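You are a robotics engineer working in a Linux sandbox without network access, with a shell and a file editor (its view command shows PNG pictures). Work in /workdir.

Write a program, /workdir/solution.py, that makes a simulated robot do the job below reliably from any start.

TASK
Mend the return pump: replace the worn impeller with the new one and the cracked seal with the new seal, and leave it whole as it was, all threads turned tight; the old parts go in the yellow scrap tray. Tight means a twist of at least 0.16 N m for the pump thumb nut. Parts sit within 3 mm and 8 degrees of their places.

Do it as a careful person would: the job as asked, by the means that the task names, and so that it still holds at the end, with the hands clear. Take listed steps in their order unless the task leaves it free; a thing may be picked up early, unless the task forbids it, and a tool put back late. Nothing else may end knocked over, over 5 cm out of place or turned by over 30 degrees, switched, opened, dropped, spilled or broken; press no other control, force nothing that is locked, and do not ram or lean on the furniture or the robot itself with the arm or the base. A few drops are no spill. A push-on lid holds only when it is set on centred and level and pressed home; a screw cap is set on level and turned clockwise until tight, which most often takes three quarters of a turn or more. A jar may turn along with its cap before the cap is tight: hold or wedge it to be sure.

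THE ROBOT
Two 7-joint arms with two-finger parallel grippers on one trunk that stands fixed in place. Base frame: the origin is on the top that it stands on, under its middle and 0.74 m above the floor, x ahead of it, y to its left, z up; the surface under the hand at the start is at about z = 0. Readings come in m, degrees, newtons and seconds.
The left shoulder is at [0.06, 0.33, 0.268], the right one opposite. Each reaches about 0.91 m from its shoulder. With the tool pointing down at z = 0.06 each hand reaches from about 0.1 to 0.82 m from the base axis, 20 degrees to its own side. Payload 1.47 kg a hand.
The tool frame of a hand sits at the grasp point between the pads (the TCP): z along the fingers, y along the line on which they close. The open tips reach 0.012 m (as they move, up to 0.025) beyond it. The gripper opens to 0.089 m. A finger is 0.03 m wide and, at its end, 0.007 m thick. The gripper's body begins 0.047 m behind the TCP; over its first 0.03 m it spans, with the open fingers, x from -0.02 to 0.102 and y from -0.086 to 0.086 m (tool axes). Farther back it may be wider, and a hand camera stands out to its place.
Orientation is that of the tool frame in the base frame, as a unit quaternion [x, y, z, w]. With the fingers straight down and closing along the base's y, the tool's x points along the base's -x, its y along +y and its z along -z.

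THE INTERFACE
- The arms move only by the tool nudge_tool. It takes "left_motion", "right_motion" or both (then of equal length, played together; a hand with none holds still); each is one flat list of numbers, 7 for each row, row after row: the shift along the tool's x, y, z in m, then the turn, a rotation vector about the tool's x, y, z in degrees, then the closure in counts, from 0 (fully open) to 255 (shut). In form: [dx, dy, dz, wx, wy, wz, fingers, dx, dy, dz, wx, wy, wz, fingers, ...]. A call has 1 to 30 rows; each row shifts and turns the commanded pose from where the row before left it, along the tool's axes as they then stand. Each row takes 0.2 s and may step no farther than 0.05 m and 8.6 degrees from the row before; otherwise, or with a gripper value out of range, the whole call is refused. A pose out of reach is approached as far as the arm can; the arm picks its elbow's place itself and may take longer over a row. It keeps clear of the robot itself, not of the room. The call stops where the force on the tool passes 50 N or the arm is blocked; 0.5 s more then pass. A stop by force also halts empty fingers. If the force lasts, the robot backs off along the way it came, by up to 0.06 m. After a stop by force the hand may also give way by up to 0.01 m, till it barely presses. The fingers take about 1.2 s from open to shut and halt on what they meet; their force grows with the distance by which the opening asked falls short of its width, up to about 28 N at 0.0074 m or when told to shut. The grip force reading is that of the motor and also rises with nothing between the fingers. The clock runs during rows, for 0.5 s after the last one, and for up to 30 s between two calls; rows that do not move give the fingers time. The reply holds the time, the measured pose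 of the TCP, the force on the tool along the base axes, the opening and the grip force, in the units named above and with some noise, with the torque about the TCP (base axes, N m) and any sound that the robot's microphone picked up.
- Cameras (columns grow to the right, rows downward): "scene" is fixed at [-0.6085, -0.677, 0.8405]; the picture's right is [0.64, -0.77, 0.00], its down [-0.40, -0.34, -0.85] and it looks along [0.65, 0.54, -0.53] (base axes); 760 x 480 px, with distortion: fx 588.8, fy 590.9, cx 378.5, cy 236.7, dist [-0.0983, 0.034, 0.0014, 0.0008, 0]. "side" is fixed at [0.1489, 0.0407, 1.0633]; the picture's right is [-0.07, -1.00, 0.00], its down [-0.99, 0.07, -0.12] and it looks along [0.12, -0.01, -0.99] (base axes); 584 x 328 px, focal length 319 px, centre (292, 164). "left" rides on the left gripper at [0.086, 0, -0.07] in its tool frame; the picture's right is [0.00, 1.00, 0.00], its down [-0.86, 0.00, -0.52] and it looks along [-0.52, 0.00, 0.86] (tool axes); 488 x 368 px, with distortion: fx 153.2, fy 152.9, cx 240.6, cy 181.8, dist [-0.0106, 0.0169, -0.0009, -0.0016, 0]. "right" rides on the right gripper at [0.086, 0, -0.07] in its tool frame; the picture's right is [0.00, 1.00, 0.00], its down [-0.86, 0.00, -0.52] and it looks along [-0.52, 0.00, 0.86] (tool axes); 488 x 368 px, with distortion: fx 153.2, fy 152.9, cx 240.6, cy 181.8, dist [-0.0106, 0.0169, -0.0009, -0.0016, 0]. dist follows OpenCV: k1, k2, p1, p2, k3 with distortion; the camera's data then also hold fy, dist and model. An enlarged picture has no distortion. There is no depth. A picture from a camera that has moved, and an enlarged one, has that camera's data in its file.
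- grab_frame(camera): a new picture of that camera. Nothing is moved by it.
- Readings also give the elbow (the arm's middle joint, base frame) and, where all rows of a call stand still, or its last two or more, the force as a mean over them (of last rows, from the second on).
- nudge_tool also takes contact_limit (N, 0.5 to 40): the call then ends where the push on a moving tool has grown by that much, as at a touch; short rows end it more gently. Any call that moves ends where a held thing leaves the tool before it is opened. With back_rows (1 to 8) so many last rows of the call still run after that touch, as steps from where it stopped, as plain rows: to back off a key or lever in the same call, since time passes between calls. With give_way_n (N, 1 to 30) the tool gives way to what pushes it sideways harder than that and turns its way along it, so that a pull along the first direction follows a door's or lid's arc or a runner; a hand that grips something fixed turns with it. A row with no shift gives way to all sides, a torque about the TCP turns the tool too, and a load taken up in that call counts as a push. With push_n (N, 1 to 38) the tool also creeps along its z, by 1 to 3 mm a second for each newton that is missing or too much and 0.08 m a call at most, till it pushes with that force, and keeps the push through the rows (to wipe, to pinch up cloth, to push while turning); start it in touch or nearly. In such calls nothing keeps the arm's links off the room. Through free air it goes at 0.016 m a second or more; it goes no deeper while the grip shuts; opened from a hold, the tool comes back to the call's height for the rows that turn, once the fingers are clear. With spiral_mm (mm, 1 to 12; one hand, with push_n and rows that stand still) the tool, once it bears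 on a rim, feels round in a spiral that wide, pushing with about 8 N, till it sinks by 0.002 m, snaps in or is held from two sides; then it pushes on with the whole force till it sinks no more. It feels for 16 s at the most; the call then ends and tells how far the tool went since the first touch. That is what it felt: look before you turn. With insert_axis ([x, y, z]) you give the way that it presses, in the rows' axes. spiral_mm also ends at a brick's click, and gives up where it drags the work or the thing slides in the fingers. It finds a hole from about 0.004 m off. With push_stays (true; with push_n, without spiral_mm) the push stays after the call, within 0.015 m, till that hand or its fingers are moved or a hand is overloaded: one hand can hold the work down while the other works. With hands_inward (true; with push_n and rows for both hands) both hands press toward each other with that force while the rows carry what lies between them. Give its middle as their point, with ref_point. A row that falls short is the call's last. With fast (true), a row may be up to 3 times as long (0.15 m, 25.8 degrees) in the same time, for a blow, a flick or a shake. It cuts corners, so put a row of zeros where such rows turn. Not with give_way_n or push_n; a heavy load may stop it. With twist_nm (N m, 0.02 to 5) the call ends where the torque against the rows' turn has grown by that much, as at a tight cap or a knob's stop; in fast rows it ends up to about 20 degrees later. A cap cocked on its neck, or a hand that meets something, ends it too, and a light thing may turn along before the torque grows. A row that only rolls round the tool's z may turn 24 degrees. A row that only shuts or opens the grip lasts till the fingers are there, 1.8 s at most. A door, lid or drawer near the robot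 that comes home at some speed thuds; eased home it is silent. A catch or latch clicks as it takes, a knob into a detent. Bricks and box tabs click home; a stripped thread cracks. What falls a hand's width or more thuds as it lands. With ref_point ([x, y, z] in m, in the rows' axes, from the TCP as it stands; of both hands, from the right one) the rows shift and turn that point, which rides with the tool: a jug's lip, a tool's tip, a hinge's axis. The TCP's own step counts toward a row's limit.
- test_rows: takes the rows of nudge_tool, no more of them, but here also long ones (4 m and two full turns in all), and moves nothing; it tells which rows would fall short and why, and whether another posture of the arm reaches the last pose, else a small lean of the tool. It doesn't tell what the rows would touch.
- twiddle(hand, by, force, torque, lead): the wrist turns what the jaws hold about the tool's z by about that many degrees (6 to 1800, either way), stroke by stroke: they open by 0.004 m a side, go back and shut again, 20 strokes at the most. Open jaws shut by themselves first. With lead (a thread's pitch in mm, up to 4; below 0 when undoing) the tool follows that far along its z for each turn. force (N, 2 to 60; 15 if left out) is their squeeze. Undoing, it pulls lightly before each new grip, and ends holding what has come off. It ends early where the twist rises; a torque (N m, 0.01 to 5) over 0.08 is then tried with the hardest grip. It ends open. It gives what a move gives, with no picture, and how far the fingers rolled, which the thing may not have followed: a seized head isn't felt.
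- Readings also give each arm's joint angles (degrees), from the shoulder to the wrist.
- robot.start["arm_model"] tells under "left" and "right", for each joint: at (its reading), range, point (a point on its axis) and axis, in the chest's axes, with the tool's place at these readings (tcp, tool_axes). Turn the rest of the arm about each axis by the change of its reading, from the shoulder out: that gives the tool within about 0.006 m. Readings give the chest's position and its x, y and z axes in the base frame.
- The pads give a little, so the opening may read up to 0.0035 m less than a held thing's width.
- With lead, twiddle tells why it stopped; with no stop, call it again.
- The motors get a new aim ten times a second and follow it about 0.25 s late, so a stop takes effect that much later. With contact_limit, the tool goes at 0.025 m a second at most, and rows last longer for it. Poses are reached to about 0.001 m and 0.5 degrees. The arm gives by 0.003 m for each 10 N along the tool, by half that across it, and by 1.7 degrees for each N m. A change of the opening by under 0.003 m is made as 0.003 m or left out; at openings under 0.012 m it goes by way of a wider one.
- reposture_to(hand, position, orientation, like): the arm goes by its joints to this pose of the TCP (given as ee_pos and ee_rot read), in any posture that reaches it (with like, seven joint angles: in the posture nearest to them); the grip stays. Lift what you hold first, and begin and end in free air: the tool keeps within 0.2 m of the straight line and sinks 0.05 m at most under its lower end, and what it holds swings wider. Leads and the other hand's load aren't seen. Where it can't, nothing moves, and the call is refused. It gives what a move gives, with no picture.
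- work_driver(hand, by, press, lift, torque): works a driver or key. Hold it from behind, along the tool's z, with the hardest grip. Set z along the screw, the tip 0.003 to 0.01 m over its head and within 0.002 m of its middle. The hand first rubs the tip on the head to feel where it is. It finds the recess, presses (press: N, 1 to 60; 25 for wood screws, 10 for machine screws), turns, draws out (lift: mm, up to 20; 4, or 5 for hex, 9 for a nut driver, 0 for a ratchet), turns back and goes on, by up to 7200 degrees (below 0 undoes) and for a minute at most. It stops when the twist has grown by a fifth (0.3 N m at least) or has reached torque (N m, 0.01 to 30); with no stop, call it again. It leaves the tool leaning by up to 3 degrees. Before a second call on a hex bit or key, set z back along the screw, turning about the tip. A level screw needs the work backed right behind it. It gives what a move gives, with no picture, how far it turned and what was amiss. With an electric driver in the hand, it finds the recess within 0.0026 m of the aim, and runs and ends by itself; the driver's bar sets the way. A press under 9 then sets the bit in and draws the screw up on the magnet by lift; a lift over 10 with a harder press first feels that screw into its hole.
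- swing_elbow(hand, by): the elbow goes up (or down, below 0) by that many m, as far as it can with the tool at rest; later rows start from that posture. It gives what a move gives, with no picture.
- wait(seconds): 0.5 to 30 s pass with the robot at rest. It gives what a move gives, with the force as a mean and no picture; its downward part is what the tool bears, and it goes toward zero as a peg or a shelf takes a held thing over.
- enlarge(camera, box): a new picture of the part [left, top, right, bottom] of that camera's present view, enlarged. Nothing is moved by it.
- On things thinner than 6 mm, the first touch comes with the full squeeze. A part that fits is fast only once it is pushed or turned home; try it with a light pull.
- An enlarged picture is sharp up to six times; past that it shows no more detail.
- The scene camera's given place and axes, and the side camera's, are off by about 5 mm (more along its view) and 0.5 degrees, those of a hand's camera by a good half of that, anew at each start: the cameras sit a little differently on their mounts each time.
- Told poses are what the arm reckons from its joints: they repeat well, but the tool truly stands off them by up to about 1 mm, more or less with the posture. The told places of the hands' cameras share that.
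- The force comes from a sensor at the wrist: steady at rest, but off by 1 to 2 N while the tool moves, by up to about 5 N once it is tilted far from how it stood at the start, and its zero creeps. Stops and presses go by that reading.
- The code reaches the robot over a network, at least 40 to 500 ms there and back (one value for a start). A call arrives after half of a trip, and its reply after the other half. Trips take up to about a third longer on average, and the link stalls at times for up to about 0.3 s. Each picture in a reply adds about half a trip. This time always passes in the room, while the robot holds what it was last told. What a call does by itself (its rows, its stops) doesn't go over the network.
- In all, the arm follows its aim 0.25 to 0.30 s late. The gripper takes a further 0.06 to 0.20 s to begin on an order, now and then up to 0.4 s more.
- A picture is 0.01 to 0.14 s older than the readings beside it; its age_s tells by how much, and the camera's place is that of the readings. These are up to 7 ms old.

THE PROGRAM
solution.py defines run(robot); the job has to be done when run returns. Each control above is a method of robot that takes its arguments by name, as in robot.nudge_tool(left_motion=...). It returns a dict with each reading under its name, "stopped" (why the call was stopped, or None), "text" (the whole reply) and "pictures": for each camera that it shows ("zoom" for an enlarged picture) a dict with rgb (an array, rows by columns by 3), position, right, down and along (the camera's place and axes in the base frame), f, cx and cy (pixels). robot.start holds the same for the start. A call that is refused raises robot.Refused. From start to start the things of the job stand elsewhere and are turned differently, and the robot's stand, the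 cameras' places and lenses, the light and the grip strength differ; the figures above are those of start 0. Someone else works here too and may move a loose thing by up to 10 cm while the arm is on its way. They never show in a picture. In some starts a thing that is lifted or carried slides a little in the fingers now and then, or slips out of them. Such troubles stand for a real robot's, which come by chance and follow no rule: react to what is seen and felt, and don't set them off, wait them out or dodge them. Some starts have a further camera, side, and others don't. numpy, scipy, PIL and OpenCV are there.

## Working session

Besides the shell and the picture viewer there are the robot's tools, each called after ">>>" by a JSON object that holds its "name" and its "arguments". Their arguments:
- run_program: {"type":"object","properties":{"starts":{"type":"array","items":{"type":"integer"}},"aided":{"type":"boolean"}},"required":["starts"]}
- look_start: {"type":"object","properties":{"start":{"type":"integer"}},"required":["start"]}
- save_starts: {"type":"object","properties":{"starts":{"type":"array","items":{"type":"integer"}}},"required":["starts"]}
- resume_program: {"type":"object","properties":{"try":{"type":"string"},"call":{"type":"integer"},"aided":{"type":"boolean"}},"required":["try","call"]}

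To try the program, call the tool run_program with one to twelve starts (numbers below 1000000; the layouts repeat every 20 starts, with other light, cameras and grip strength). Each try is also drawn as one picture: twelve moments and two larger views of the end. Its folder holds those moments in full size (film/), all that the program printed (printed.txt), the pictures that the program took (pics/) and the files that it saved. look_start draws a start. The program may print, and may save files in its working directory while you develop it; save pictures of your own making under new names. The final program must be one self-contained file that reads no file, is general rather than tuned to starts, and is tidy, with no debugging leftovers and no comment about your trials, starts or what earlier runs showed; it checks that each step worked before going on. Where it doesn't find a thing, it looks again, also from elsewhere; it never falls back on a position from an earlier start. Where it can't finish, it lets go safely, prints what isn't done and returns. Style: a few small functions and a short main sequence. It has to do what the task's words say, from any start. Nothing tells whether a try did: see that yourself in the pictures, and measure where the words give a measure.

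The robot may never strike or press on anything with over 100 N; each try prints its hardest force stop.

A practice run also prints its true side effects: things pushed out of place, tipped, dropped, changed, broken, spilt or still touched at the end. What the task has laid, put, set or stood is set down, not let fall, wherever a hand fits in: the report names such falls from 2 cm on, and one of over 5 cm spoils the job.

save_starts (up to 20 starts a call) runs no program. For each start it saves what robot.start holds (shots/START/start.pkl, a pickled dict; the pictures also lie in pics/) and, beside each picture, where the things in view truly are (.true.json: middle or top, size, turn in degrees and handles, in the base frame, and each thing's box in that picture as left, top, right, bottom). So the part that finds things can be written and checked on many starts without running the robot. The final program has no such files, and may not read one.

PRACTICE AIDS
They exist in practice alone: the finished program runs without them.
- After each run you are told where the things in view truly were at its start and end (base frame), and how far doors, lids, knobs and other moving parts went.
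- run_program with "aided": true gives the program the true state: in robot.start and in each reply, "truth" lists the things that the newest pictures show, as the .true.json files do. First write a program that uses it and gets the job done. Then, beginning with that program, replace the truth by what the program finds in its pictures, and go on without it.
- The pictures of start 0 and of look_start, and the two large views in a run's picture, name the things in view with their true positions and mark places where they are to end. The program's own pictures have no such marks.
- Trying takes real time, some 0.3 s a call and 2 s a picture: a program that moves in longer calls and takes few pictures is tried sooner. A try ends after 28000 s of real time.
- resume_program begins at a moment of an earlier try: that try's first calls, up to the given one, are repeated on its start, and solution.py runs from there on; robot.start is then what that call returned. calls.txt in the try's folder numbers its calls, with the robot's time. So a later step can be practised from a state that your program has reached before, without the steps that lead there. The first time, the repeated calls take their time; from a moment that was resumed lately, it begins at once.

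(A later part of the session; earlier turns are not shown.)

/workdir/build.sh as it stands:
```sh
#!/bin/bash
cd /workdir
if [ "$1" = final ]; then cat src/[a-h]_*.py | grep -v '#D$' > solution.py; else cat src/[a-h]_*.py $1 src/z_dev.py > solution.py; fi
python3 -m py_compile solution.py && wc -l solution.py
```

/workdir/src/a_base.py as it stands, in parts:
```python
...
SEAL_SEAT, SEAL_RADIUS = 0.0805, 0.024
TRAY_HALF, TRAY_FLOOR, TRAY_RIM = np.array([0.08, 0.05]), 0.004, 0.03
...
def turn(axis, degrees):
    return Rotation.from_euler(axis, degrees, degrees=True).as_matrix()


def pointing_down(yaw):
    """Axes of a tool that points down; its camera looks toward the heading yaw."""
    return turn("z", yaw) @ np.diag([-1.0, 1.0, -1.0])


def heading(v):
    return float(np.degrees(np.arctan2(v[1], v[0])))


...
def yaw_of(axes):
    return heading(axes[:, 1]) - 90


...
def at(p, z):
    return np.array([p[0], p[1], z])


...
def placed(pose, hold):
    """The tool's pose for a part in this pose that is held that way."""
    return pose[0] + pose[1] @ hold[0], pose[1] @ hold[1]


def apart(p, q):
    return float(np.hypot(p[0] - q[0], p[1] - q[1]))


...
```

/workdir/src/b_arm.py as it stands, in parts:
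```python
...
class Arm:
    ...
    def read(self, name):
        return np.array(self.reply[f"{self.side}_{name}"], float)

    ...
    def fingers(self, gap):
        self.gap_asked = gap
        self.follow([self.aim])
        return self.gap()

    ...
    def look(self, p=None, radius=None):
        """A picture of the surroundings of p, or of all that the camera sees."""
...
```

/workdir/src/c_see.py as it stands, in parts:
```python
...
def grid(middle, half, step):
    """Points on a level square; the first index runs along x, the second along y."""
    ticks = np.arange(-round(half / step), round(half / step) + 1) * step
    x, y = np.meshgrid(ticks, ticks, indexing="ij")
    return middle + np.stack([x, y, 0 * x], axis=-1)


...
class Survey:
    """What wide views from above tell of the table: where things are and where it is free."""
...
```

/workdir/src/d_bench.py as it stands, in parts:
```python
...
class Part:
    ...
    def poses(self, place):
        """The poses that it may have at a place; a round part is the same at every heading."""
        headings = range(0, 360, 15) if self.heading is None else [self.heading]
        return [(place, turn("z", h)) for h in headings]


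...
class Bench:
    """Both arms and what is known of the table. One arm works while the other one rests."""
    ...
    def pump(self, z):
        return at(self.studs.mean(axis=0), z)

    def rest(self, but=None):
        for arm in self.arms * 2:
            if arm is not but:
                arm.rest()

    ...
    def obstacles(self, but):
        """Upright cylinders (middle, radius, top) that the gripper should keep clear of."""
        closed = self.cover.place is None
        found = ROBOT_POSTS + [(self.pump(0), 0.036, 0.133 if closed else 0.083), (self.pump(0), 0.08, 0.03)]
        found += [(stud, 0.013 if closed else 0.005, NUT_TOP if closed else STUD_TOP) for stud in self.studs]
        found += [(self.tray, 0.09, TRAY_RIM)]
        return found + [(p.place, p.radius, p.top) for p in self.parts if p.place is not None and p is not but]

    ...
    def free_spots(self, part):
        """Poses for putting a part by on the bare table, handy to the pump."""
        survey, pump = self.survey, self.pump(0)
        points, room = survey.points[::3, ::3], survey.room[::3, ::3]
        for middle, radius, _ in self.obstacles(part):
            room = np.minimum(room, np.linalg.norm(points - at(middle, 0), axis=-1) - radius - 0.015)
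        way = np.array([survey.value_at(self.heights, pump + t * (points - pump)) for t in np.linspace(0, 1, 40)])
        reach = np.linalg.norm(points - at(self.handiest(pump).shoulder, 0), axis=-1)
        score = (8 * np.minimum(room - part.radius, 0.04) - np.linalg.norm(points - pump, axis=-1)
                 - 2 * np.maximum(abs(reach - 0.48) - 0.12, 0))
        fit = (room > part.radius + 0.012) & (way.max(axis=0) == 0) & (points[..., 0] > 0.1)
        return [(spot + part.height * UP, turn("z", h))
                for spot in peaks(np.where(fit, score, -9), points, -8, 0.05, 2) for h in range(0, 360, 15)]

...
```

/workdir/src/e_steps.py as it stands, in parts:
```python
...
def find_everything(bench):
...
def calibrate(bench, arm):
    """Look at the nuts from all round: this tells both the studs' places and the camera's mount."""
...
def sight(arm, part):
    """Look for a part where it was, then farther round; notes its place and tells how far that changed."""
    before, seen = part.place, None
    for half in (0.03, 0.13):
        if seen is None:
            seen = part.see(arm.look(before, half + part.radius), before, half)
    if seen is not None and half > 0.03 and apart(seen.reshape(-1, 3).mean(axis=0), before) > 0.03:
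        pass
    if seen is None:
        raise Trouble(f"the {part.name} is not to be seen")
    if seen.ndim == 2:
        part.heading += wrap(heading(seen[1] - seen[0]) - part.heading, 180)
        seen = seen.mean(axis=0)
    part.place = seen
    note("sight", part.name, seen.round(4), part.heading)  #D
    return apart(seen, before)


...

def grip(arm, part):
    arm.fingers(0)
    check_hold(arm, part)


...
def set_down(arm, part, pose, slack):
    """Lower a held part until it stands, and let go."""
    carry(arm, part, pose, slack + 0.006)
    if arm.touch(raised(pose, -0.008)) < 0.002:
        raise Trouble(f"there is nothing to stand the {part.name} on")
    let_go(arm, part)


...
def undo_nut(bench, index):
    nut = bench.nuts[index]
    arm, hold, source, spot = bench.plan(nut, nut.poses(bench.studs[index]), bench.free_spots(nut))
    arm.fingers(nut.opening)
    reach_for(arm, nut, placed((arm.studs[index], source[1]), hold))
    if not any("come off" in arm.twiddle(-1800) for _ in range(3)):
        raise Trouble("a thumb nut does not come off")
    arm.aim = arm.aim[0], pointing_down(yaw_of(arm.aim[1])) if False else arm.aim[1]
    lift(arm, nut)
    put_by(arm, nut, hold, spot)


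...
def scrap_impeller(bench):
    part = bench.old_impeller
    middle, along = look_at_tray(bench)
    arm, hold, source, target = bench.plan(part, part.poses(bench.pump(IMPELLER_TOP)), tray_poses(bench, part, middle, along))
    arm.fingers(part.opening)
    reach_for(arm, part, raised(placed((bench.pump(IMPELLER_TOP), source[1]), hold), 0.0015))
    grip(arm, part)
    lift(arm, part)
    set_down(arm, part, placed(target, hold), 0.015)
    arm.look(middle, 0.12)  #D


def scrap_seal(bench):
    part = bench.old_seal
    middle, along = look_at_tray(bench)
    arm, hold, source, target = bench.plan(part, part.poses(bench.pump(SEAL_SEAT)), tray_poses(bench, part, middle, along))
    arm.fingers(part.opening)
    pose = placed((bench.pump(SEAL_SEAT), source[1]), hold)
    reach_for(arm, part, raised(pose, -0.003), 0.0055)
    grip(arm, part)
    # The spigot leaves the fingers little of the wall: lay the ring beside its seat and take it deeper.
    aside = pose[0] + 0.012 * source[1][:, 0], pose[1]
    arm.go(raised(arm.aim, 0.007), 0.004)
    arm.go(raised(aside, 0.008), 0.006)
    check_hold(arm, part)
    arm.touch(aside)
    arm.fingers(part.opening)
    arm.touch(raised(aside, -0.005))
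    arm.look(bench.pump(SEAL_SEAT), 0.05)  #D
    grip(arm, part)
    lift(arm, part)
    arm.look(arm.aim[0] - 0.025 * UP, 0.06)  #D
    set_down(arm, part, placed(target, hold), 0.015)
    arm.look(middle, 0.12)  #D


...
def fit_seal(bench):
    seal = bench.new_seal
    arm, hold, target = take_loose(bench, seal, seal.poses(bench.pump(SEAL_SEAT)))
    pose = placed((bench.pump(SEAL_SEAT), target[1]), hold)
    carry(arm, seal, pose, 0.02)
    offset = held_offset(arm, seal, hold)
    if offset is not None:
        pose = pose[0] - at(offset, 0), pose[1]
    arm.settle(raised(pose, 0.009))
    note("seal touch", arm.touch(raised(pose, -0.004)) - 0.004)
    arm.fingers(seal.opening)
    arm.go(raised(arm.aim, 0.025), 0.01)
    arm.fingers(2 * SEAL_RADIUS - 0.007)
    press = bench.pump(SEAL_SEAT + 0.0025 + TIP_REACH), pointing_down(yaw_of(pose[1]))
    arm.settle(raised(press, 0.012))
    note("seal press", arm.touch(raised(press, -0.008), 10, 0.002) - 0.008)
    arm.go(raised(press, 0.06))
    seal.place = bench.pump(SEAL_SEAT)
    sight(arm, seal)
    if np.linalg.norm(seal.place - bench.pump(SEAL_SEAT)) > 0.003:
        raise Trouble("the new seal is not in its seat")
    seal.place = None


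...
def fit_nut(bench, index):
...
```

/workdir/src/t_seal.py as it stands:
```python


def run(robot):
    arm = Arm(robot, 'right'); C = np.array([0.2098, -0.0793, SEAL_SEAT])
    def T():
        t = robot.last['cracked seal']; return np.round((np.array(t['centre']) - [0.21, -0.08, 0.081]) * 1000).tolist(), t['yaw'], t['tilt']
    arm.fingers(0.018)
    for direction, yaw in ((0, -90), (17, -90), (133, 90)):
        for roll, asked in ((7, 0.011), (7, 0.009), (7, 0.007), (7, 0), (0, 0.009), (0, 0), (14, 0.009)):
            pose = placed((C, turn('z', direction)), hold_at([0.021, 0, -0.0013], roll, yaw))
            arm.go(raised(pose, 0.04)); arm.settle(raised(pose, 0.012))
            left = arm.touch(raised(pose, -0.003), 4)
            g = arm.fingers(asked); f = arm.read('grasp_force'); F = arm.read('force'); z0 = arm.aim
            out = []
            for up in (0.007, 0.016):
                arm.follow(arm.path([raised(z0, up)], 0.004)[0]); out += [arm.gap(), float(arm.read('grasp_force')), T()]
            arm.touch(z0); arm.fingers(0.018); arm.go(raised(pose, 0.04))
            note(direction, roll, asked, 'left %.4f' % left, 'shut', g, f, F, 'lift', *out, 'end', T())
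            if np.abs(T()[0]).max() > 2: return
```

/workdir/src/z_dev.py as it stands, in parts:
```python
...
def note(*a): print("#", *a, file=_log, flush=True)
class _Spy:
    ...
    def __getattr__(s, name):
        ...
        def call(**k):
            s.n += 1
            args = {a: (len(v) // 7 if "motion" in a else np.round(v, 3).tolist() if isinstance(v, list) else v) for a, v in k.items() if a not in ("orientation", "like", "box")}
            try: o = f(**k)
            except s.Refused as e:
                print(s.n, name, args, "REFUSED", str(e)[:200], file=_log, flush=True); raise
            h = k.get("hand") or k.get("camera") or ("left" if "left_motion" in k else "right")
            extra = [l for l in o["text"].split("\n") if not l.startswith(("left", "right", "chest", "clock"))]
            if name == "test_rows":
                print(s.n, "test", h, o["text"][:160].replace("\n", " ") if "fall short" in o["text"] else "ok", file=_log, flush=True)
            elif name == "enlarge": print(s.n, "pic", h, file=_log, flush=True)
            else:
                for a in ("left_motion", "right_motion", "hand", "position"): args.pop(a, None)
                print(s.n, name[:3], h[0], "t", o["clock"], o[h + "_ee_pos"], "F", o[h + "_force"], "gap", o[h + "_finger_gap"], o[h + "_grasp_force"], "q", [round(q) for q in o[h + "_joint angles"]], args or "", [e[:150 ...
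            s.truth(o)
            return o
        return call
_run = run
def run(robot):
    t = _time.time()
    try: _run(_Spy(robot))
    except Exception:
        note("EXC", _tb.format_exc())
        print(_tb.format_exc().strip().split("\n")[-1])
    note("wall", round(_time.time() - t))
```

>>> {"name": "resume_program", "arguments": {"try": "024_start6", "call": 156, "aided": true}}

```text
start 6: the program ran to its end; ended at 596 s after 6 calls; force stops 0; side effects: none; picture: runs/025_start6/film.png
truly, at the start (base frame, m): new seal middle [0.217, -0.411, 0.02], turned -108.0 degrees; new impeller middle [0.363, -0.215, 0.026], turned 171.0 degrees; pump cover middle [0.197, -0.08, 0.108], turned -90.0 degrees; pump thumb nut middle [0.21, -0.032, 0.118], turned -90.0 degrees; pump thumb nut middle [0.21, -0.128, 0.118], turned -90.0 degrees; svc scrap top [0.279, 0.197, 0.004], turned -70.0 degrees; pump leaflet middle [0.584, -0.142, 0.133], turned -87.0 degrees; yellow scrap tray middle [0.279, 0.197, 0.015], turned -70.0 degrees; spares board middle [0.229, -0.373, 0.016], turned -108.0 degrees
truly, at the end (base frame, m): new seal middle [0.217, -0.411, 0.02], turned -108.0 degrees; new impeller middle [0.363, -0.215, 0.026], turned 171.0 degrees; pump cover middle [0.375, 0.053, 0.025], turned -150.0 degrees; pump thumb nut middle [0.357, -0.068, 0.009], turned 105.0 degrees; pump thumb nut middle [0.166, -0.224, 0.009], turned -15.0 degrees; worn impeller middle [0.267, 0.235, 0.03], turned -70.0 degrees; cracked seal middle [0.21, -0.08, 0.086], turned -91.0 degrees; svc scrap top [0.279, 0.197, 0.004], turned -70.0 degrees; yellow scrap tray middle [0.279, 0.197, 0.015], turned -70.0 degrees; spares board middle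 [0.229, -0.373, 0.016], turned -108.0 degrees; pump leaflet middle [0.584, -0.142, 0.133], turned -87.0 degrees
KeyError: 'cracked seal'
```

```bash
cd /workdir; grep -n "   T" -B1 runs/024_start6/log.txt | cut -c1-110 | tail -20; cat runs/025_start6/log.txt | cut -c1-200 | head -20; sed -n 70,100p lib0.py
```

```text
150-109 nud l t 520.4 [0.2108, -0.0804, 0.1417] F [-0.1, 0.4, 0.4] gap 0.03 27.9 q [61, 0, 9, 132, 0, 48, 70] 
151:   T pump cover [0.197, -0.08, 0.108] -90.0 0
152-110 nud l t 521.8 [0.2107, -0.0806, 0.154] F [-0.1, 0.1, -0.7] gap 0.03 28.2 q [61, -1, 9, 131, 0, 50, 70]
153:   T pump cover [0.197, -0.08, 0.12] -90.0 0
154-111 nud l t 523.0 [0.2105, -0.0806, 0.1894] F [0.1, 0.2, -0.6] gap 0.03 27.9 q [60, -4, 9, 128, 1, 56, 69]
155:   T pump cover [0.196, -0.08, 0.156] -90.0 0
156-112 nud l t 523.8 [0.2105, -0.0809, 0.2002] F [0.2, 0.0, -0.7] gap 0.03 28.5 q [60, -5, 9, 127, 1, 57, 69]
157:   T pump cover [0.196, -0.08, 0.167] -90.0 0
158-113 nud l t 526.2 [0.382, 0.0402, 0.2002] F [-0.2, -0.1, -0.6] gap 0.03 27.9 q [50, -5, -8, 128, -1, 58, -
159:   T pump cover [0.375, 0.053, 0.167] -150.0 1
160-114 nud l t 528.2 [0.3822, 0.0404, 0.0751] F [0.1, 0.2, -0.7] gap 0.03 27.6 q [55, 8, -12, 136, 2, 36, -20
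161:   T pump cover [0.375, 0.053, 0.042] -150.0 1
162-115 nud l t 530.6 [0.3832, 0.0403, 0.0583] F [-0.4, 0.5, 1.0] gap 0.03 27.7 q [54, 10, -12, 136, 4, 34, -2
163:   T pump cover [0.375, 0.053, 0.025] -150.0 0
--
175-126 pic right
176:   T cracked seal [0.21, -0.08, 0.081] -90.0 0
--
201-149 pic right
202:   T worn impeller [0.267, 0.235, 0.03] -70.0 0
   T new seal [0.217, -0.411, 0.02] -108.0 0
   T new impeller [0.363, -0.215, 0.026] 171.0 0
   T pump cover [0.375, 0.053, 0.025] -150.0 0
   T pump thumb nut [0.357, -0.068, 0.009] 105.0 0
   T pump thumb nut [0.166, -0.224, 0.009] -15.0 0
   T svc scrap [0.279, 0.197, 0.004] -70.0 None
   T yellow scrap tray [0.279, 0.197, 0.015] -70.0 0
1 nud r t 588.0 [0.2448, -0.021, 0.34] F [-0.2, -0.1, -0.1] gap 0.0184 0.0 q [58, -23, 0, 121, 0, 82, 0]  
2 nud r t 589.9 [0.2338, -0.0794, 0.1437] F [-0.2, -0.4, 0.2] gap 0.0184 0.0 q [62, -23, -10, 153, 2, 54, -39]  
   T spares board [0.229, -0.373, 0.016] -108.0 0
3 nud r t 590.7 [0.2338, -0.0797, 0.1164] F [-0.5, -0.3, -0.2] gap 0.0184 0.1 q [62, -19, -10, 155, 3, 48, -40]  
4 nud r t 592.6 [0.2342, -0.0795, 0.105] F [-0.5, -0.2, 0.3] gap 0.0184 0.0 q [62, -17, -10, 156, 4, 45, -40] {'contact_limit': 4} ["stopped in row 6 (right hand): the force on the tool changed by as 
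5 nud r t 594.5 [0.2336, -0.0793, 0.1052] F [-0.7, -0.8, 0.9] gap 0.012 2.9 q [62, -18, -10, 156, 4, 45, -40]  ['stopped in row 1 (right hand): the held thing left the tool; the commanded pose is now 
6 nud r t 595.5 [0.2337, -0.0796, 0.1122] F [-0.3, 0.0, -0.2] gap 0.0116 1.3 q [62, -19, -10, 156, 3, 47, -40]  
# EXC Traceback (most recent call last):
  File "solution.py", line 1102, in run
    try: _run(_Spy(robot))
         ~~~~^^^^^^^^^^^^^
  File "solution.py", line 1056, in run
    arm.follow(arm.path([raised(z0, up)], 0.004)[0]); out += [arm.gap(), float(arm.read('grasp_force')), T()]
        o=s.call('grab_frame',camera=cam); p=o['pictures'][cam]
        if name: s.save(p,name)
        return p
    def camat(s,h):
        if h in('scene','side'): return s.r.start['pictures'][h]
        p,Rm=s.pose(h)
        return dict(position=p+Rm@[0.086,0,-0.07],right=Rm@[0,1,0],down=Rm@[-0.857,0,-0.515],along=Rm@[-0.515,0,0.857],f=153.2,cx=240.6,cy=181.8)
    def zoomat(s,h,pt,rad,name):
        c=s.camat(h); d=np.array(pt)-c['position']; z=d@c['along']
        u=c['cx']+c['f']*(d@c['right'])/z; v=c['cy']+c['f']*(d@c['down'])/z; r=c['f']*rad/z
        W,H={'scene':(760,480),'side':(584,328)}.get(h,(488,368))
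        return s.zoom(h,[max(0,u-r*4/3),max(0,v-r),min(W,u+r*4/3),min(H,v+r)],name)
    def lookpose(s,target,dist,yaw,tilt):
        "camera axis tilted from straight down by tilt"
        Rm=down(yaw)@Rot.from_euler('y',31-tilt,degrees=True).as_matrix()
        al=Rm@[-0.515,0,0.857]
        return np.array(target)-al*dist-Rm@[0.086,0,-0.07],Rm
    def truth(s,*names):
        for t in s.last.get('truth',[]):
            if not names or any(n in t['name'] for n in names): log('   T',*[v for k,v in t.items() if k!='box'])
```

```bash
cd /workdir; python3 - <<'E'
s=open('src/t_seal.py').read()
s=s.replace("        t = robot.last['cracked seal'];","        robot.last.pop('cracked seal', 0); robot.grab_frame(camera='right')\n        if 'cracked seal' not in robot.last: return [0, 0, 0], None, None\n        t = robot.last['cracked seal'];")
open('src/t_seal.py','w').write(s)
s=open('src/z_dev.py').read()
s=s.replace('elif name == "enlarge"','elif name in ("enlarge", "grab_frame")')
open('src/z_dev.py','w').write(s)
E
./build.sh src/t_seal.py
```

```text
1108 solution.py
```

>>> {"name": "resume_program", "arguments": {"try": "024_start6", "call": 156, "aided": true}}

```text
start 6: the program ran to its end; ended at 831 s after 276 calls; force stops 0; side effects: none; picture: runs/026_start6/film.png
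truly, at the start (base frame, m): new seal middle [0.217, -0.411, 0.02], turned -108.0 degrees; new impeller middle [0.363, -0.215, 0.026], turned 171.0 degrees; pump cover middle [0.197, -0.08, 0.108], turned -90.0 degrees; pump thumb nut middle [0.21, -0.032, 0.118], turned -90.0 degrees; pump thumb nut middle [0.21, -0.128, 0.118], turned -90.0 degrees; svc scrap top [0.279, 0.197, 0.004], turned -70.0 degrees; pump leaflet middle [0.584, -0.142, 0.133], turned -87.0 degrees; yellow scrap tray middle [0.279, 0.197, 0.015], turned -70.0 degrees; spares board middle [0.229, -0.373, 0.016], turned -108.0 degrees
truly, at the end (base frame, m): new seal middle [0.217, -0.411, 0.02], turned -108.0 degrees; new impeller middle [0.363, -0.215, 0.026], turned 171.0 degrees; pump cover middle [0.375, 0.053, 0.025], turned -150.0 degrees; pump thumb nut middle [0.357, -0.068, 0.009], turned 105.0 degrees; pump thumb nut middle [0.166, -0.224, 0.009], turned -15.0 degrees; worn impeller middle [0.267, 0.235, 0.03], turned -70.0 degrees; cracked seal middle [0.208, -0.075, 0.082], turned -92.0 degrees; svc scrap top [0.279, 0.197, 0.004], turned -70.0 degrees; yellow scrap tray middle [0.279, 0.197, 0.015], turned -70.0 degrees; spares board middle [0.229, -0.373, 0.016], turned -108.0 degrees; pump leaflet middle [0.584, -0.142, 0.133], turned -87.0 degrees
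```

```bash
cd /workdir; grep "^#" runs/026_start6/log.txt | cut -c1-220
```

```text
# 0 7 0.011 left 0.0040 shut 0.012 1.9 [-1.4 -0.5  0.5] lift 0.0116 1.5 ([0.0, 0.0, 6.0], -90.0, 3) 0.0116 1.4 ([-1.0, 0.0, 15.0], -90.0, 3) end ([-1.0, 0.0, 0.0], -90.0, 0)
# 0 7 0.009 left 0.0040 shut 0.0116 7.0 [-2.6 -0.8  1.1] lift 0.0112 6.2 ([0.0, 0.0, 5.0], -91.0, 3) 0.0104 4.4 ([0.0, 1.0, 12.0], -91.0, 8) end ([1.0, 0.0, 0.0], -95.0, 0)
# 0 7 0.007 left 0.0038 shut 0.0116 12.3 [-0.3 -0.2  0.3] lift 0.0112 12.3 ([0.0, 0.0, 6.0], -94.0, 0) 0.0112 12.4 ([0.0, 0.0, 15.0], -94.0, 0) end ([0.0, 0.0, 0.0], -95.0, 0)
# 0 7 0 left 0.0040 shut 0.0112 27.7 [-0.5 -0.9  1.1] lift 0.0112 28.2 ([0.0, 1.0, 6.0], -96.0, 1) 0.0112 28.1 ([0.0, 1.0, 16.0], -96.0, 0) end ([0.0, 1.0, 0.0], -96.0, 0)
# 0 0 0.009 left 0.0053 shut 0.0084 0.0 [-0.3 -0.9  2.5] lift 0.0084 0.0 ([0.0, 1.0, 0.0], -96.0, 0) 0.0084 0.0 ([0.0, 1.0, 0.0], -96.0, 0) end ([0.0, 1.0, 0.0], -96.0, 0)
# 0 0 0 left 0.0053 shut 0.0 20.7 [-2.1 -0.8  3.2] lift 0.0 20.6 ([0.0, 1.0, 0.0], -97.0, 0) 0.0 20.4 ([0.0, 1.0, 0.0], -97.0, 0) end ([0.0, 1.0, 0.0], -97.0, 0)
# 0 14 0.009 left 0.0056 shut 0.01 0.0 [-0.4  0.  -0.1] lift 0.01 0.0 ([-1.0, 0.0, 0.0], -96.0, 0) 0.01 0.1 ([-1.0, 0.0, 0.0], -96.0, 0) end ([-1.0, 0.0, 0.0], -96.0, 0)
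# 17 7 0.011 left 0.0038 shut 0.0112 0.6 [-1.4 -0.4  0.9] lift 0.0112 1.2 ([0.0, 0.0, 6.0], -95.0, 0) 0.0112 0.7 ([0.0, 0.0, 15.0], -95.0, 0) end ([0.0, 1.0, 0.0], -95.0, 0)
# 17 7 0.009 left 0.0039 shut 0.0112 6.2 [-1.4 -1.   1.5] lift 0.0112 6.2 ([0.0, 1.0, 6.0], -96.0, 0) 0.0112 6.0 ([0.0, 1.0, 15.0], -96.0, 0) end ([0.0, 1.0, 0.0], -96.0, 0)
# 17 7 0.007 left 0.0036 shut 0.0112 12.0 [-1.2 -0.3  1.1] lift 0.0112 11.9 ([0.0, 1.0, 6.0], -96.0, 0) 0.0112 12.0 ([0.0, 0.0, 15.0], -96.0, 0) end ([0.0, 0.0, 0.0], -95.0, 0)
# 17 7 0 left 0.0037 shut 0.0108 28.1 [-1.  -0.1  0.9] lift 0.0108 28.0 ([0.0, 0.0, 6.0], -95.0, 0) 0.0108 28.1 ([0.0, 0.0, 15.0], -95.0, 1) end ([-1.0, 0.0, 0.0], -94.0, 0)
# 17 0 0.009 left 0.0052 shut 0.008 0.0 [ 0.6 -0.2  2.1] lift 0.008 0.1 ([0.0, 1.0, 0.0], -93.0, 0) 0.008 0.0 ([0.0, 1.0, 0.0], -93.0, 0) end ([0.0, 1.0, 0.0], -93.0, 0)
# 17 0 0 left 0.0052 shut 0.0 22.1 [-0.5  0.1  2.3] lift 0.0 21.3 ([0.0, 1.0, -1.0], -92.0, 0) 0.0 21.4 ([0.0, 1.0, -1.0], -92.0, 0) end ([0.0, 1.0, 0.0], -92.0, 0)
# 17 14 0.009 left 0.0051 shut 0.0092 1.9 [-0.4 -0.1 -0.3] lift 0.008 0.1 ([-1.0, 0.0, 0.0], -90.0, 0) 0.008 0.0 ([-1.0, 0.0, 0.0], -90.0, 0) end ([-1.0, 0.0, 0.0], -90.0, 0)
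# 133 7 0.011 left 0.0039 shut 0.0112 1.5 [ 0.5 -1.7  1.2] lift 0.0112 0.0 ([0.0, 1.0, 0.0], -88.0, 0) 0.0112 0.1 ([0.0, 1.0, 0.0], -88.0, 0) end ([0.0, 1.0, 0.0], -88.0, 0)
# 133 7 0.009 left 0.0038 shut 0.0108 6.4 [ 0.9 -1.6  0.9] lift 0.0108 6.1 ([-1.0, 0.0, 6.0], -89.0, 1) 0.0108 5.9 ([0.0, 1.0, 15.0], -89.0, 1) end ([0.0, 1.0, 0.0], -89.0, 0)
# 133 7 0.007 left 0.0037 shut 0.0104 9.5 [ 1.4 -1.1  1. ] lift 0.0104 8.4 ([0.0, 0.0, 6.0], -90.0, 1) 0.0104 9.2 ([0.0, 0.0, 15.0], -90.0, 1) end ([0.0, 0.0, 1.0], -91.0, 0)
# 133 7 0 left 0.0040 shut 0.0104 27.5 [ 0.8 -1.6  0.9] lift 0.0104 27.8 ([-1.0, 1.0, 7.0], -91.0, 1) 0.0104 27.5 ([0.0, 1.0, 17.0], -91.0, 1) end ([0.0, 1.0, 0.0], -91.0, 1)
# 133 0 0.009 left 0.0052 shut 0.01 2.7 [-0.5 -0.3 -0.1] lift 0.01 2.9 ([0.0, 0.0, 6.0], -92.0, 2) 0.01 2.5 ([0.0, 1.0, 15.0], -92.0, 2) end ([0.0, 1.0, 0.0], -92.0, 1)
# 133 0 0 left 0.0054 shut 0.0 22.0 [-0.6 -0.6  3.8] lift 0.0 22.5 ([-2.0, 4.0, 1.0], -92.0, 4) 0.0 22.4 ([-2.0, 4.0, 1.0], -92.0, 4) end ([-2.0, 5.0, 1.0], -92.0, 4)
# wall 253
```

```bash
cd /workdir; python3 - <<'E'
s=open('src/e_steps.py').read()
i=s.index('def run(robot)')
s=s[:i]+'''def get_ready(bench):
    find_everything(bench)
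    for arm in bench.arms:
        calibrate(bench, arm)


STEPS = [
    ("find the pump and the spares", get_ready),
    ("undo the first nut", lambda bench: undo_nut(bench, 0)),
    ("undo the second nut", lambda bench: undo_nut(bench, 1)),
    ("take the cover off", take_cover_off),
    ("scrap the worn impeller", scrap_impeller),
    ("scrap the cracked seal", scrap_seal),
    ("fit the new seal", fit_seal),
    ("fit the new impeller", fit_impeller),
    ("fit the cover", fit_cover),
    ("tighten the first nut", lambda bench: fit_nut(bench, 0)),
    ("tighten the second nut", lambda bench: fit_nut(bench, 1)),
]


def run(robot):
    bench = Bench(robot)
    try:
        for name, step in STEPS:
            bench = checkpoint(robot, bench, name)  #D
            if bench.skip: continue  #D
            step(bench)
        bench.rest()
        print("done")
    except Trouble as trouble:
        print("not done:", trouble)
        raise  #D
'''
s=s.replace('''    if seen is not None and half > 0.03 and apart(seen.reshape(-1, 3).mean(axis=0), before) > 0.03:
        pass
''','')
s=s.replace('''    arm.aim = arm.aim[0], pointing_down(yaw_of(arm.aim[1])) if False else arm.aim[1]
''','')
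s=s.replace('''def grip(arm, part):
    arm.fingers(0)''','''def grip(arm, part, gap=0):
    arm.fingers(gap)''')
s=s.replace('''part.poses(bench.pump(SEAL_SEAT)), tray_poses''','''seal_poses(bench), tray_poses''')
s=s.replace('''seal.poses(bench.pump(SEAL_SEAT)))''','''seal_poses(bench))''')
s=s.replace('''def scrap_seal(bench):''','''def seal_poses(bench):
    """Poses of a seal in its seat that leave the fingers clear of the studs."""
    line = heading(bench.studs[1] - bench.studs[0])
    return [(bench.pump(SEAL_SEAT), turn("z", line + side + h)) for side in (90, -90) for h in (0, 15, -15, 30, -30)]


def scrap_seal(bench):''')
s=s.replace('''0.0055)
    grip(arm, part)''','''0.0055)
    grip(arm, part, 0.007)''')
s=s.replace('''    set_down(arm, part, placed(target, hold), 0.015)
    arm.look(middle, 0.12)  #D


def seal_poses''','''    set_down(arm, part, placed(target, hold), 0.015)
    part.place = target[0]
    arm.look(middle, 0.12)  #D


def seal_poses''')
open('src/e_steps.py','w').write(s)
s=open('src/d_bench.py').read()
s=s.replace('''        found += [(self.tray, 0.09, TRAY_RIM)]
''','''        found += [] if but in (self.old_impeller, self.old_seal) else [(self.tray, 0.09, TRAY_RIM)]
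''')
s=s.replace('''        for middle, radius, _ in self.obstacles(part):
            room = np.minimum(room, np.linalg.norm(points - at(middle, 0), axis=-1) - radius - 0.015)''','''        for middle, radius, top in self.obstacles(part):
            room = np.minimum(room, np.linalg.norm(points - at(middle, 0), axis=-1) - radius - min(0.5 * top, 0.06))''')
open('src/d_bench.py','w').write(s)
s=open('src/z_dev.py').read()
s=s.replace('''_run = run''','''import pickle as _pk, zlib as _zl, base64 as _b64
_RESUME = globals().get("_RESUME")
def _copy(o, d):
    for k, v in d.items(): setattr(o, k, v)
def checkpoint(robot, bench, name):
    global _RESUME
    bench.skip = False
    if _RESUME:
        d = _pk.loads(_zl.decompress(_b64.b64decode(_RESUME)))
        if d["name"] != name:
            bench.skip = True; return bench
        _RESUME = None
        for o, e in zip(bench.arms + bench.parts, d["objects"]): _copy(o, e)
        _copy(bench, d["bench"]); bench.survey = Survey.__new__(Survey); _copy(bench.survey, d["survey"])
        bench.survey.points = grid(np.array([0.45, 0.0, 0.0]), 0.56, Survey.STEP); robot.n = d["n"]
    note("STEP", name, "after call", robot.n)
    if bench.survey is not None:
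        plain = lambda o, *no: {k: v for k, v in vars(o).items() if k not in no}
        d = dict(name=name, n=robot.n, objects=[plain(a, "robot", "reply") for a in bench.arms] + [{k: v for k, v in vars(p).items() if k in ("place", "heading", "state", "stance")} for p in bench.parts],
                 bench={k: v for k, v in vars(bench).items() if k not in ("arms", "parts", "nuts", "survey", "robot") and not isinstance(v, (Part, Arm))}, survey=plain(bench.survey, "views", "points"))
        open("state_%d.txt" % robot.n, "w").write(_b64.b64encode(_zl.compress(_pk.dumps(d))).decode())
    return bench
_run = run''')
open('src/z_dev.py','w').write(s)
E
cat > resume.sh <<'E'
#!/bin/bash
# resume.sh run call [extra source]
cd /workdir; (echo "_RESUME = '$(cat runs/$1/state_$2.txt)'"; cat $3 /dev/null) > /tmp/res.py; ./build.sh /tmp/res.py
E
chmod +x resume.sh; ./build.sh; grep -c . runs/024_start6/calls.txt
```

```text
1125 solution.py
167
```

>>> {"name": "run_program", "arguments": {"starts": [0,2,3,6,8,10,12,15], "aided": true}}

```text
start 0: the program ran to its end; ended at 1155 s after 327 calls; force stops 0; side effects: none; picture: runs/027_start0/film.png
truly, at the start (base frame, m): new seal middle [0.273, -0.354, 0.02], turned -78.0 degrees; new impeller middle [0.27, -0.054, 0.026], turned -58.0 degrees; pump cover middle [0.197, -0.03, 0.108], turned -90.0 degrees; pump thumb nut middle [0.21, 0.018, 0.118], turned -90.0 degrees; pump thumb nut middle [0.21, -0.078, 0.118], turned -90.0 degrees; svc scrap top [0.188, 0.192, 0.004], turned -54.0 degrees; pump leaflet middle [0.561, 0.042, 0.133], turned -99.0 degrees; spares board middle [0.264, -0.315, 0.016], turned -78.0 degrees
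truly, at the end (base frame, m): new seal middle [0.21, -0.03, 0.081], turned -155.0 degrees; new impeller middle [0.21, -0.03, 0.07], turned -132.0 degrees; pump cover middle [0.197, -0.03, 0.108], turned -90.0 degrees; pump thumb nut middle [0.21, 0.018, 0.118], turned -97.0 degrees; pump thumb nut middle [0.21, -0.078, 0.118], turned -104.0 degrees; worn impeller middle [0.165, 0.226, 0.03], turned -109.0 degrees; cracked seal middle [0.212, 0.161, 0.007], turned -115.0 degrees; svc scrap top [0.187, 0.192, 0.004], turned -54.0 degrees
done

start 2: the program ran to its end; ended at 1202 s after 327 calls; force stops 0; side effects: none; picture: runs/027_start2/film.png
truly, at the start (base frame, m): new seal middle [0.204, -0.356, 0.02], turned -111.0 degrees; new impeller middle [0.12, -0.129, 0.026], turned 124.0 degrees; pump cover middle [0.097, -0.03, 0.108], turned -90.0 degrees; pump thumb nut middle [0.11, 0.018, 0.118], turned -90.0 degrees; pump thumb nut middle [0.11, -0.078, 0.118], turned -90.0 degrees; svc scrap top [0.214, 0.275, 0.004], turned -87.0 degrees; pump leaflet middle [0.452, -0.098, 0.133], turned -96.0 degrees; spares board middle [0.218, -0.319, 0.016], turned -111.0 degrees
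truly, at the end (base frame, m): new impeller middle [0.11, -0.03, 0.07], turned 154.0 degrees; pump cover middle [0.097, -0.03, 0.108], turned -90.0 degrees; pump thumb nut middle [0.11, 0.018, 0.118], turned -93.0 degrees; pump thumb nut middle [0.11, -0.078, 0.118], turned 75.0 degrees; worn impeller middle [0.211, 0.319, 0.03], turned 174.0 degrees; cracked seal middle [0.217, 0.239, 0.007], turned 158.0 degrees; svc scrap top [0.214, 0.276, 0.004], turned -86.0 degrees
done

start 3: the program ran to its end; ended at 557 s after 112 calls; force stops 0; side effects: none; picture: runs/027_start3/film.png
truly, at the start (base frame, m): new seal middle [0.331, -0.176, 0.02], turned -94.0 degrees; new impeller middle [0.195, -0.223, 0.026], turned 57.0 degrees; pump cover middle [0.197, 0.07, 0.108], turned -90.0 degrees; pump thumb nut middle [0.21, 0.118, 0.118], turned -90.0 degrees; pump thumb nut middle [0.21, 0.022, 0.118], turned -90.0 degrees; svc scrap top [0.393, 0.332, 0.004], turned -100.0 degrees; pump leaflet middle [0.584, -0.003, 0.133], turned -102.0 degrees; spares board middle [0.333, -0.136, 0.016], turned -94.0 degrees; yellow scrap tray middle [0.393, 0.332, 0.015], turned -100.0 degrees
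truly, at the end (base frame, m): new seal middle [0.331, -0.176, 0.02], turned -94.0 degrees; new impeller middle [0.195, -0.223, 0.026], turned 57.0 degrees; pump cover middle [0.197, 0.07, 0.108], turned -90.0 degrees; pump thumb nut middle [0.21, 0.118, 0.123], turned -130.0 degrees; pump thumb nut middle [0.37, 0.028, 0.009], turned -139.0 degrees; svc scrap top [0.393, 0.332, 0.004], turned -100.0 degrees; spares board middle [0.333, -0.136, 0.016], turned -94.0 degrees; yellow scrap tray middle [0.393, 0.332, 0.015], turned -100.0 degrees; pump leaflet middle [0.584, -0.003, 0.133], turned -102.0 degrees
not done: a thumb nut does not come off
<run_path>.Trouble: a thumb nut does not come off

start 6: the program ran to its end; ended at 1143 s after 324 calls; force stops 0; side effects: none; picture: runs/027_start6/film.png
truly, at the start (base frame, m): new seal middle [0.217, -0.411, 0.02], turned -108.0 degrees; new impeller middle [0.363, -0.215, 0.026], turned 171.0 degrees; pump cover middle [0.197, -0.08, 0.108], turned -90.0 degrees; pump thumb nut middle [0.21, -0.032, 0.118], turned -90.0 degrees; pump thumb nut middle [0.21, -0.128, 0.118], turned -90.0 degrees; svc scrap top [0.279, 0.197, 0.004], turned -70.0 degrees; pump leaflet middle [0.584, -0.142, 0.133], turned -87.0 degrees; yellow scrap tray middle [0.279, 0.197, 0.015], turned -70.0 degrees; spares board middle [0.229, -0.373, 0.016], turned -108.0 degrees
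truly, at the end (base frame, m): new seal middle [0.21, -0.079, 0.081], turned -168.0 degrees; new impeller middle [0.211, -0.08, 0.07], turned 170.0 degrees; pump cover middle [0.197, -0.08, 0.108], turned -90.0 degrees; pump thumb nut middle [0.21, -0.032, 0.118], turned 76.0 degrees; pump thumb nut middle [0.21, -0.128, 0.118], turned -96.0 degrees; worn impeller middle [0.267, 0.235, 0.03], turned -110.0 degrees; cracked seal middle [0.293, 0.162, 0.007], turned -131.0 degrees; svc scrap top [0.279, 0.197, 0.004], turned -70.0 degrees; yellow scrap tray middle [0.279, 0.197, 0.015], turned -70.0 degrees; spares board middle [0.229, -0.373, 0.016], turned -108.0 degrees; pump leaflet middle [0.584, -0.142, 0.133], turned -87.0 degrees
not done: a thumb nut is not down on the cover
<run_path>.Trouble: a thumb nut is not down on the cover

start 8: the program ran to its end; ended at 767 s after 271 calls; force stops 0; side effects: none; picture: runs/027_start8/film.png
truly, at the start (base frame, m): new seal middle [0.265, -0.296, 0.02], turned -70.0 degrees; new impeller middle [0.275, -0.44, 0.026], turned 136.0 degrees; pump cover middle [0.147, -0.08, 0.108], turned -90.0 degrees; pump thumb nut middle [0.16, -0.032, 0.118], turned -90.0 degrees; pump thumb nut middle [0.16, -0.128, 0.118], turned -90.0 degrees; cracked seal middle [0.16, -0.08, 0.081], turned -90.0 degrees; svc scrap top [0.217, 0.097, 0.004], turned -102.0 degrees; pump leaflet middle [0.452, -0.002, 0.133], turned -85.0 degrees; spares board middle [0.251, -0.258, 0.016], turned -70.0 degrees; yellow scrap tray middle [0.217, 0.097, 0.015], turned -102.0 degrees
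truly, at the end (base frame, m): new seal middle [0.161, -0.08, 0.081], turned -135.0 degrees; new impeller middle [0.16, -0.08, 0.07], turned -118.0 degrees; pump cover middle [0.406, 0.385, 0.025], turned -75.0 degrees; pump thumb nut middle [0.31, -0.128, 0.009], turned 90.0 degrees; pump thumb nut middle [0.297, -0.043, 0.009], turned -75.0 degrees; worn impeller middle [0.225, 0.136, 0.03], turned -125.0 degrees; cracked seal middle [0.208, 0.059, 0.007], turned -27.0 degrees; svc scrap top [0.217, 0.096, 0.004], turned -102.0 degrees; yellow scrap tray middle [0.217, 0.096, 0.015], turned -102.0 degrees; pump leaflet middle [0.452, -0.002, 0.133], turned -85.0 degrees
not done: the cover is not to be seen
<run_path>.Trouble: the cover is not to be seen

start 10: the program ran to its end; ended at 1047 s after 302 calls; force stops 0; side effects: none; picture: runs/027_start10/film.png
truly, at the start (base frame, m): new seal middle [0.342, -0.32, 0.02], turned -90.0 degrees; new impeller middle [0.082, -0.178, 0.026], turned 83.0 degrees; pump cover middle [0.197, -0.03, 0.108], turned -90.0 degrees; pump thumb nut middle [0.21, 0.018, 0.118], turned -90.0 degrees; pump thumb nut middle [0.21, -0.078, 0.118], turned -90.0 degrees; svc scrap top [0.229, 0.282, 0.004], turned -74.0 degrees; pump leaflet middle [0.569, -0.036, 0.133], turned -71.0 degrees; spares board middle [0.342, -0.28, 0.016], turned -90.0 degrees; yellow scrap tray middle [0.229, 0.282, 0.015], turned -74.0 degrees
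truly, at the end (base frame, m): new seal middle [0.211, -0.03, 0.081], turned -45.0 degrees; new impeller middle [0.21, -0.03, 0.07], turned -7.0 degrees; pump cover middle [0.197, -0.031, 0.108], turned -90.0 degrees; pump thumb nut middle [0.21, 0.018, 0.118], turned -93.0 degrees; pump thumb nut middle [0.347, -0.092, 0.009], turned -75.0 degrees; worn impeller middle [0.219, 0.319, 0.03], turned -68.0 degrees; cracked seal middle [0.241, 0.244, 0.007], turned -130.0 degrees; svc scrap top [0.229, 0.282, 0.004], turned -74.0 degrees; yellow scrap tray middle [0.229, 0.282, 0.015], turned -74.0 degrees; spares board middle [0.342, -0.28, 0.016], turned -90.0 degrees; pump leaflet middle [0.569, -0.036, 0.133], turned -71.0 degrees
not done: the thumb nut is not to be seen
<run_path>.Trouble: the thumb nut is not to be seen

start 12: the program ran to its end; ended at 264 s after 61 calls; force stops 0; side effects: none; picture: runs/027_start12/film.png
truly, at the start (base frame, m): new seal middle [0.343, -0.27, 0.02], turned -102.0 degrees; new impeller middle [0.159, -0.256, 0.026], turned 7.0 degrees; pump cover middle [0.197, -0.08, 0.108], turned -90.0 degrees; pump thumb nut middle [0.21, -0.032, 0.118], turned -90.0 degrees; pump thumb nut middle [0.21, -0.128, 0.118], turned -90.0 degrees; svc scrap top [0.205, 0.204, 0.004], turned -126.0 degrees; spares board middle [0.351, -0.231, 0.016], turned -102.0 degrees; pump leaflet middle [0.575, -0.084, 0.133], turned -79.0 degrees
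truly, at the end (base frame, m): new seal middle [0.343, -0.27, 0.02], turned -102.0 degrees; new impeller middle [0.159, -0.256, 0.026], turned 7.0 degrees; pump cover middle [0.197, -0.08, 0.108], turned -90.0 degrees; pump thumb nut middle [0.21, -0.032, 0.118], turned -90.0 degrees; pump thumb nut middle [0.21, -0.128, 0.124], turned -99.0 degrees; svc scrap top [0.205, 0.204, 0.004], turned -126.0 degrees; spares board middle [0.351, -0.231, 0.016], turned -102.0 degrees; yellow scrap tray middle [0.205, 0.204, 0.015], turned -126.0 degrees; pump leaflet middle [0.575, -0.084, 0.133], turned -79.0 degrees
not done: a thumb nut does not come off
<run_path>.Trouble: a thumb nut does not come off

start 15: the program ran to its end; ended at 518 s after 89 calls; force stops 0; side effects: none; picture: runs/027_start15/film.png
truly, at the start (base frame, m): new seal middle [0.331, -0.084, 0.02], turned -88.0 degrees; new impeller middle [0.115, -0.194, 0.026], turned -176.0 degrees; pump cover middle [0.197, 0.17, 0.108], turned -90.0 degrees; pump thumb nut middle [0.21, 0.218, 0.118], turned -90.0 degrees; pump thumb nut middle [0.21, 0.122, 0.118], turned -90.0 degrees; svc scrap top [0.345, 0.375, 0.004], turned -104.0 degrees; pump leaflet middle [0.543, 0.238, 0.133], turned -93.0 degrees; yellow scrap tray middle [0.345, 0.375, 0.015], turned -104.0 degrees; spares board middle [0.33, -0.044, 0.016], turned -88.0 degrees
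truly, at the end (base frame, m): new seal middle [0.331, -0.084, 0.02], turned -88.0 degrees; new impeller middle [0.115, -0.194, 0.026], turned -176.0 degrees; pump cover middle [0.197, 0.17, 0.108], turned -90.0 degrees; pump thumb nut middle [0.346, 0.112, 0.009], turned -150.0 degrees; pump thumb nut middle [0.279, -0.068, 0.014], turned -94.0 degrees; svc scrap top [0.345, 0.375, 0.004], turned -104.0 degrees; spares board middle [0.33, -0.044, 0.016], turned -88.0 degrees; pump leaflet middle [0.543, 0.238, 0.133], turned -93.0 degrees; yellow scrap tray middle [0.345, 0.375, 0.015], turned -104.0 degrees
not done: the right arm did not get through: stopped in row 17 (right hand): the held thing left the tool; the commanded pose is now the measured one
<run_path>.Trouble: the right arm did not get through: stopped in row 17 (right hand): the held thing left the tool; the commanded pose is now the measured one
```

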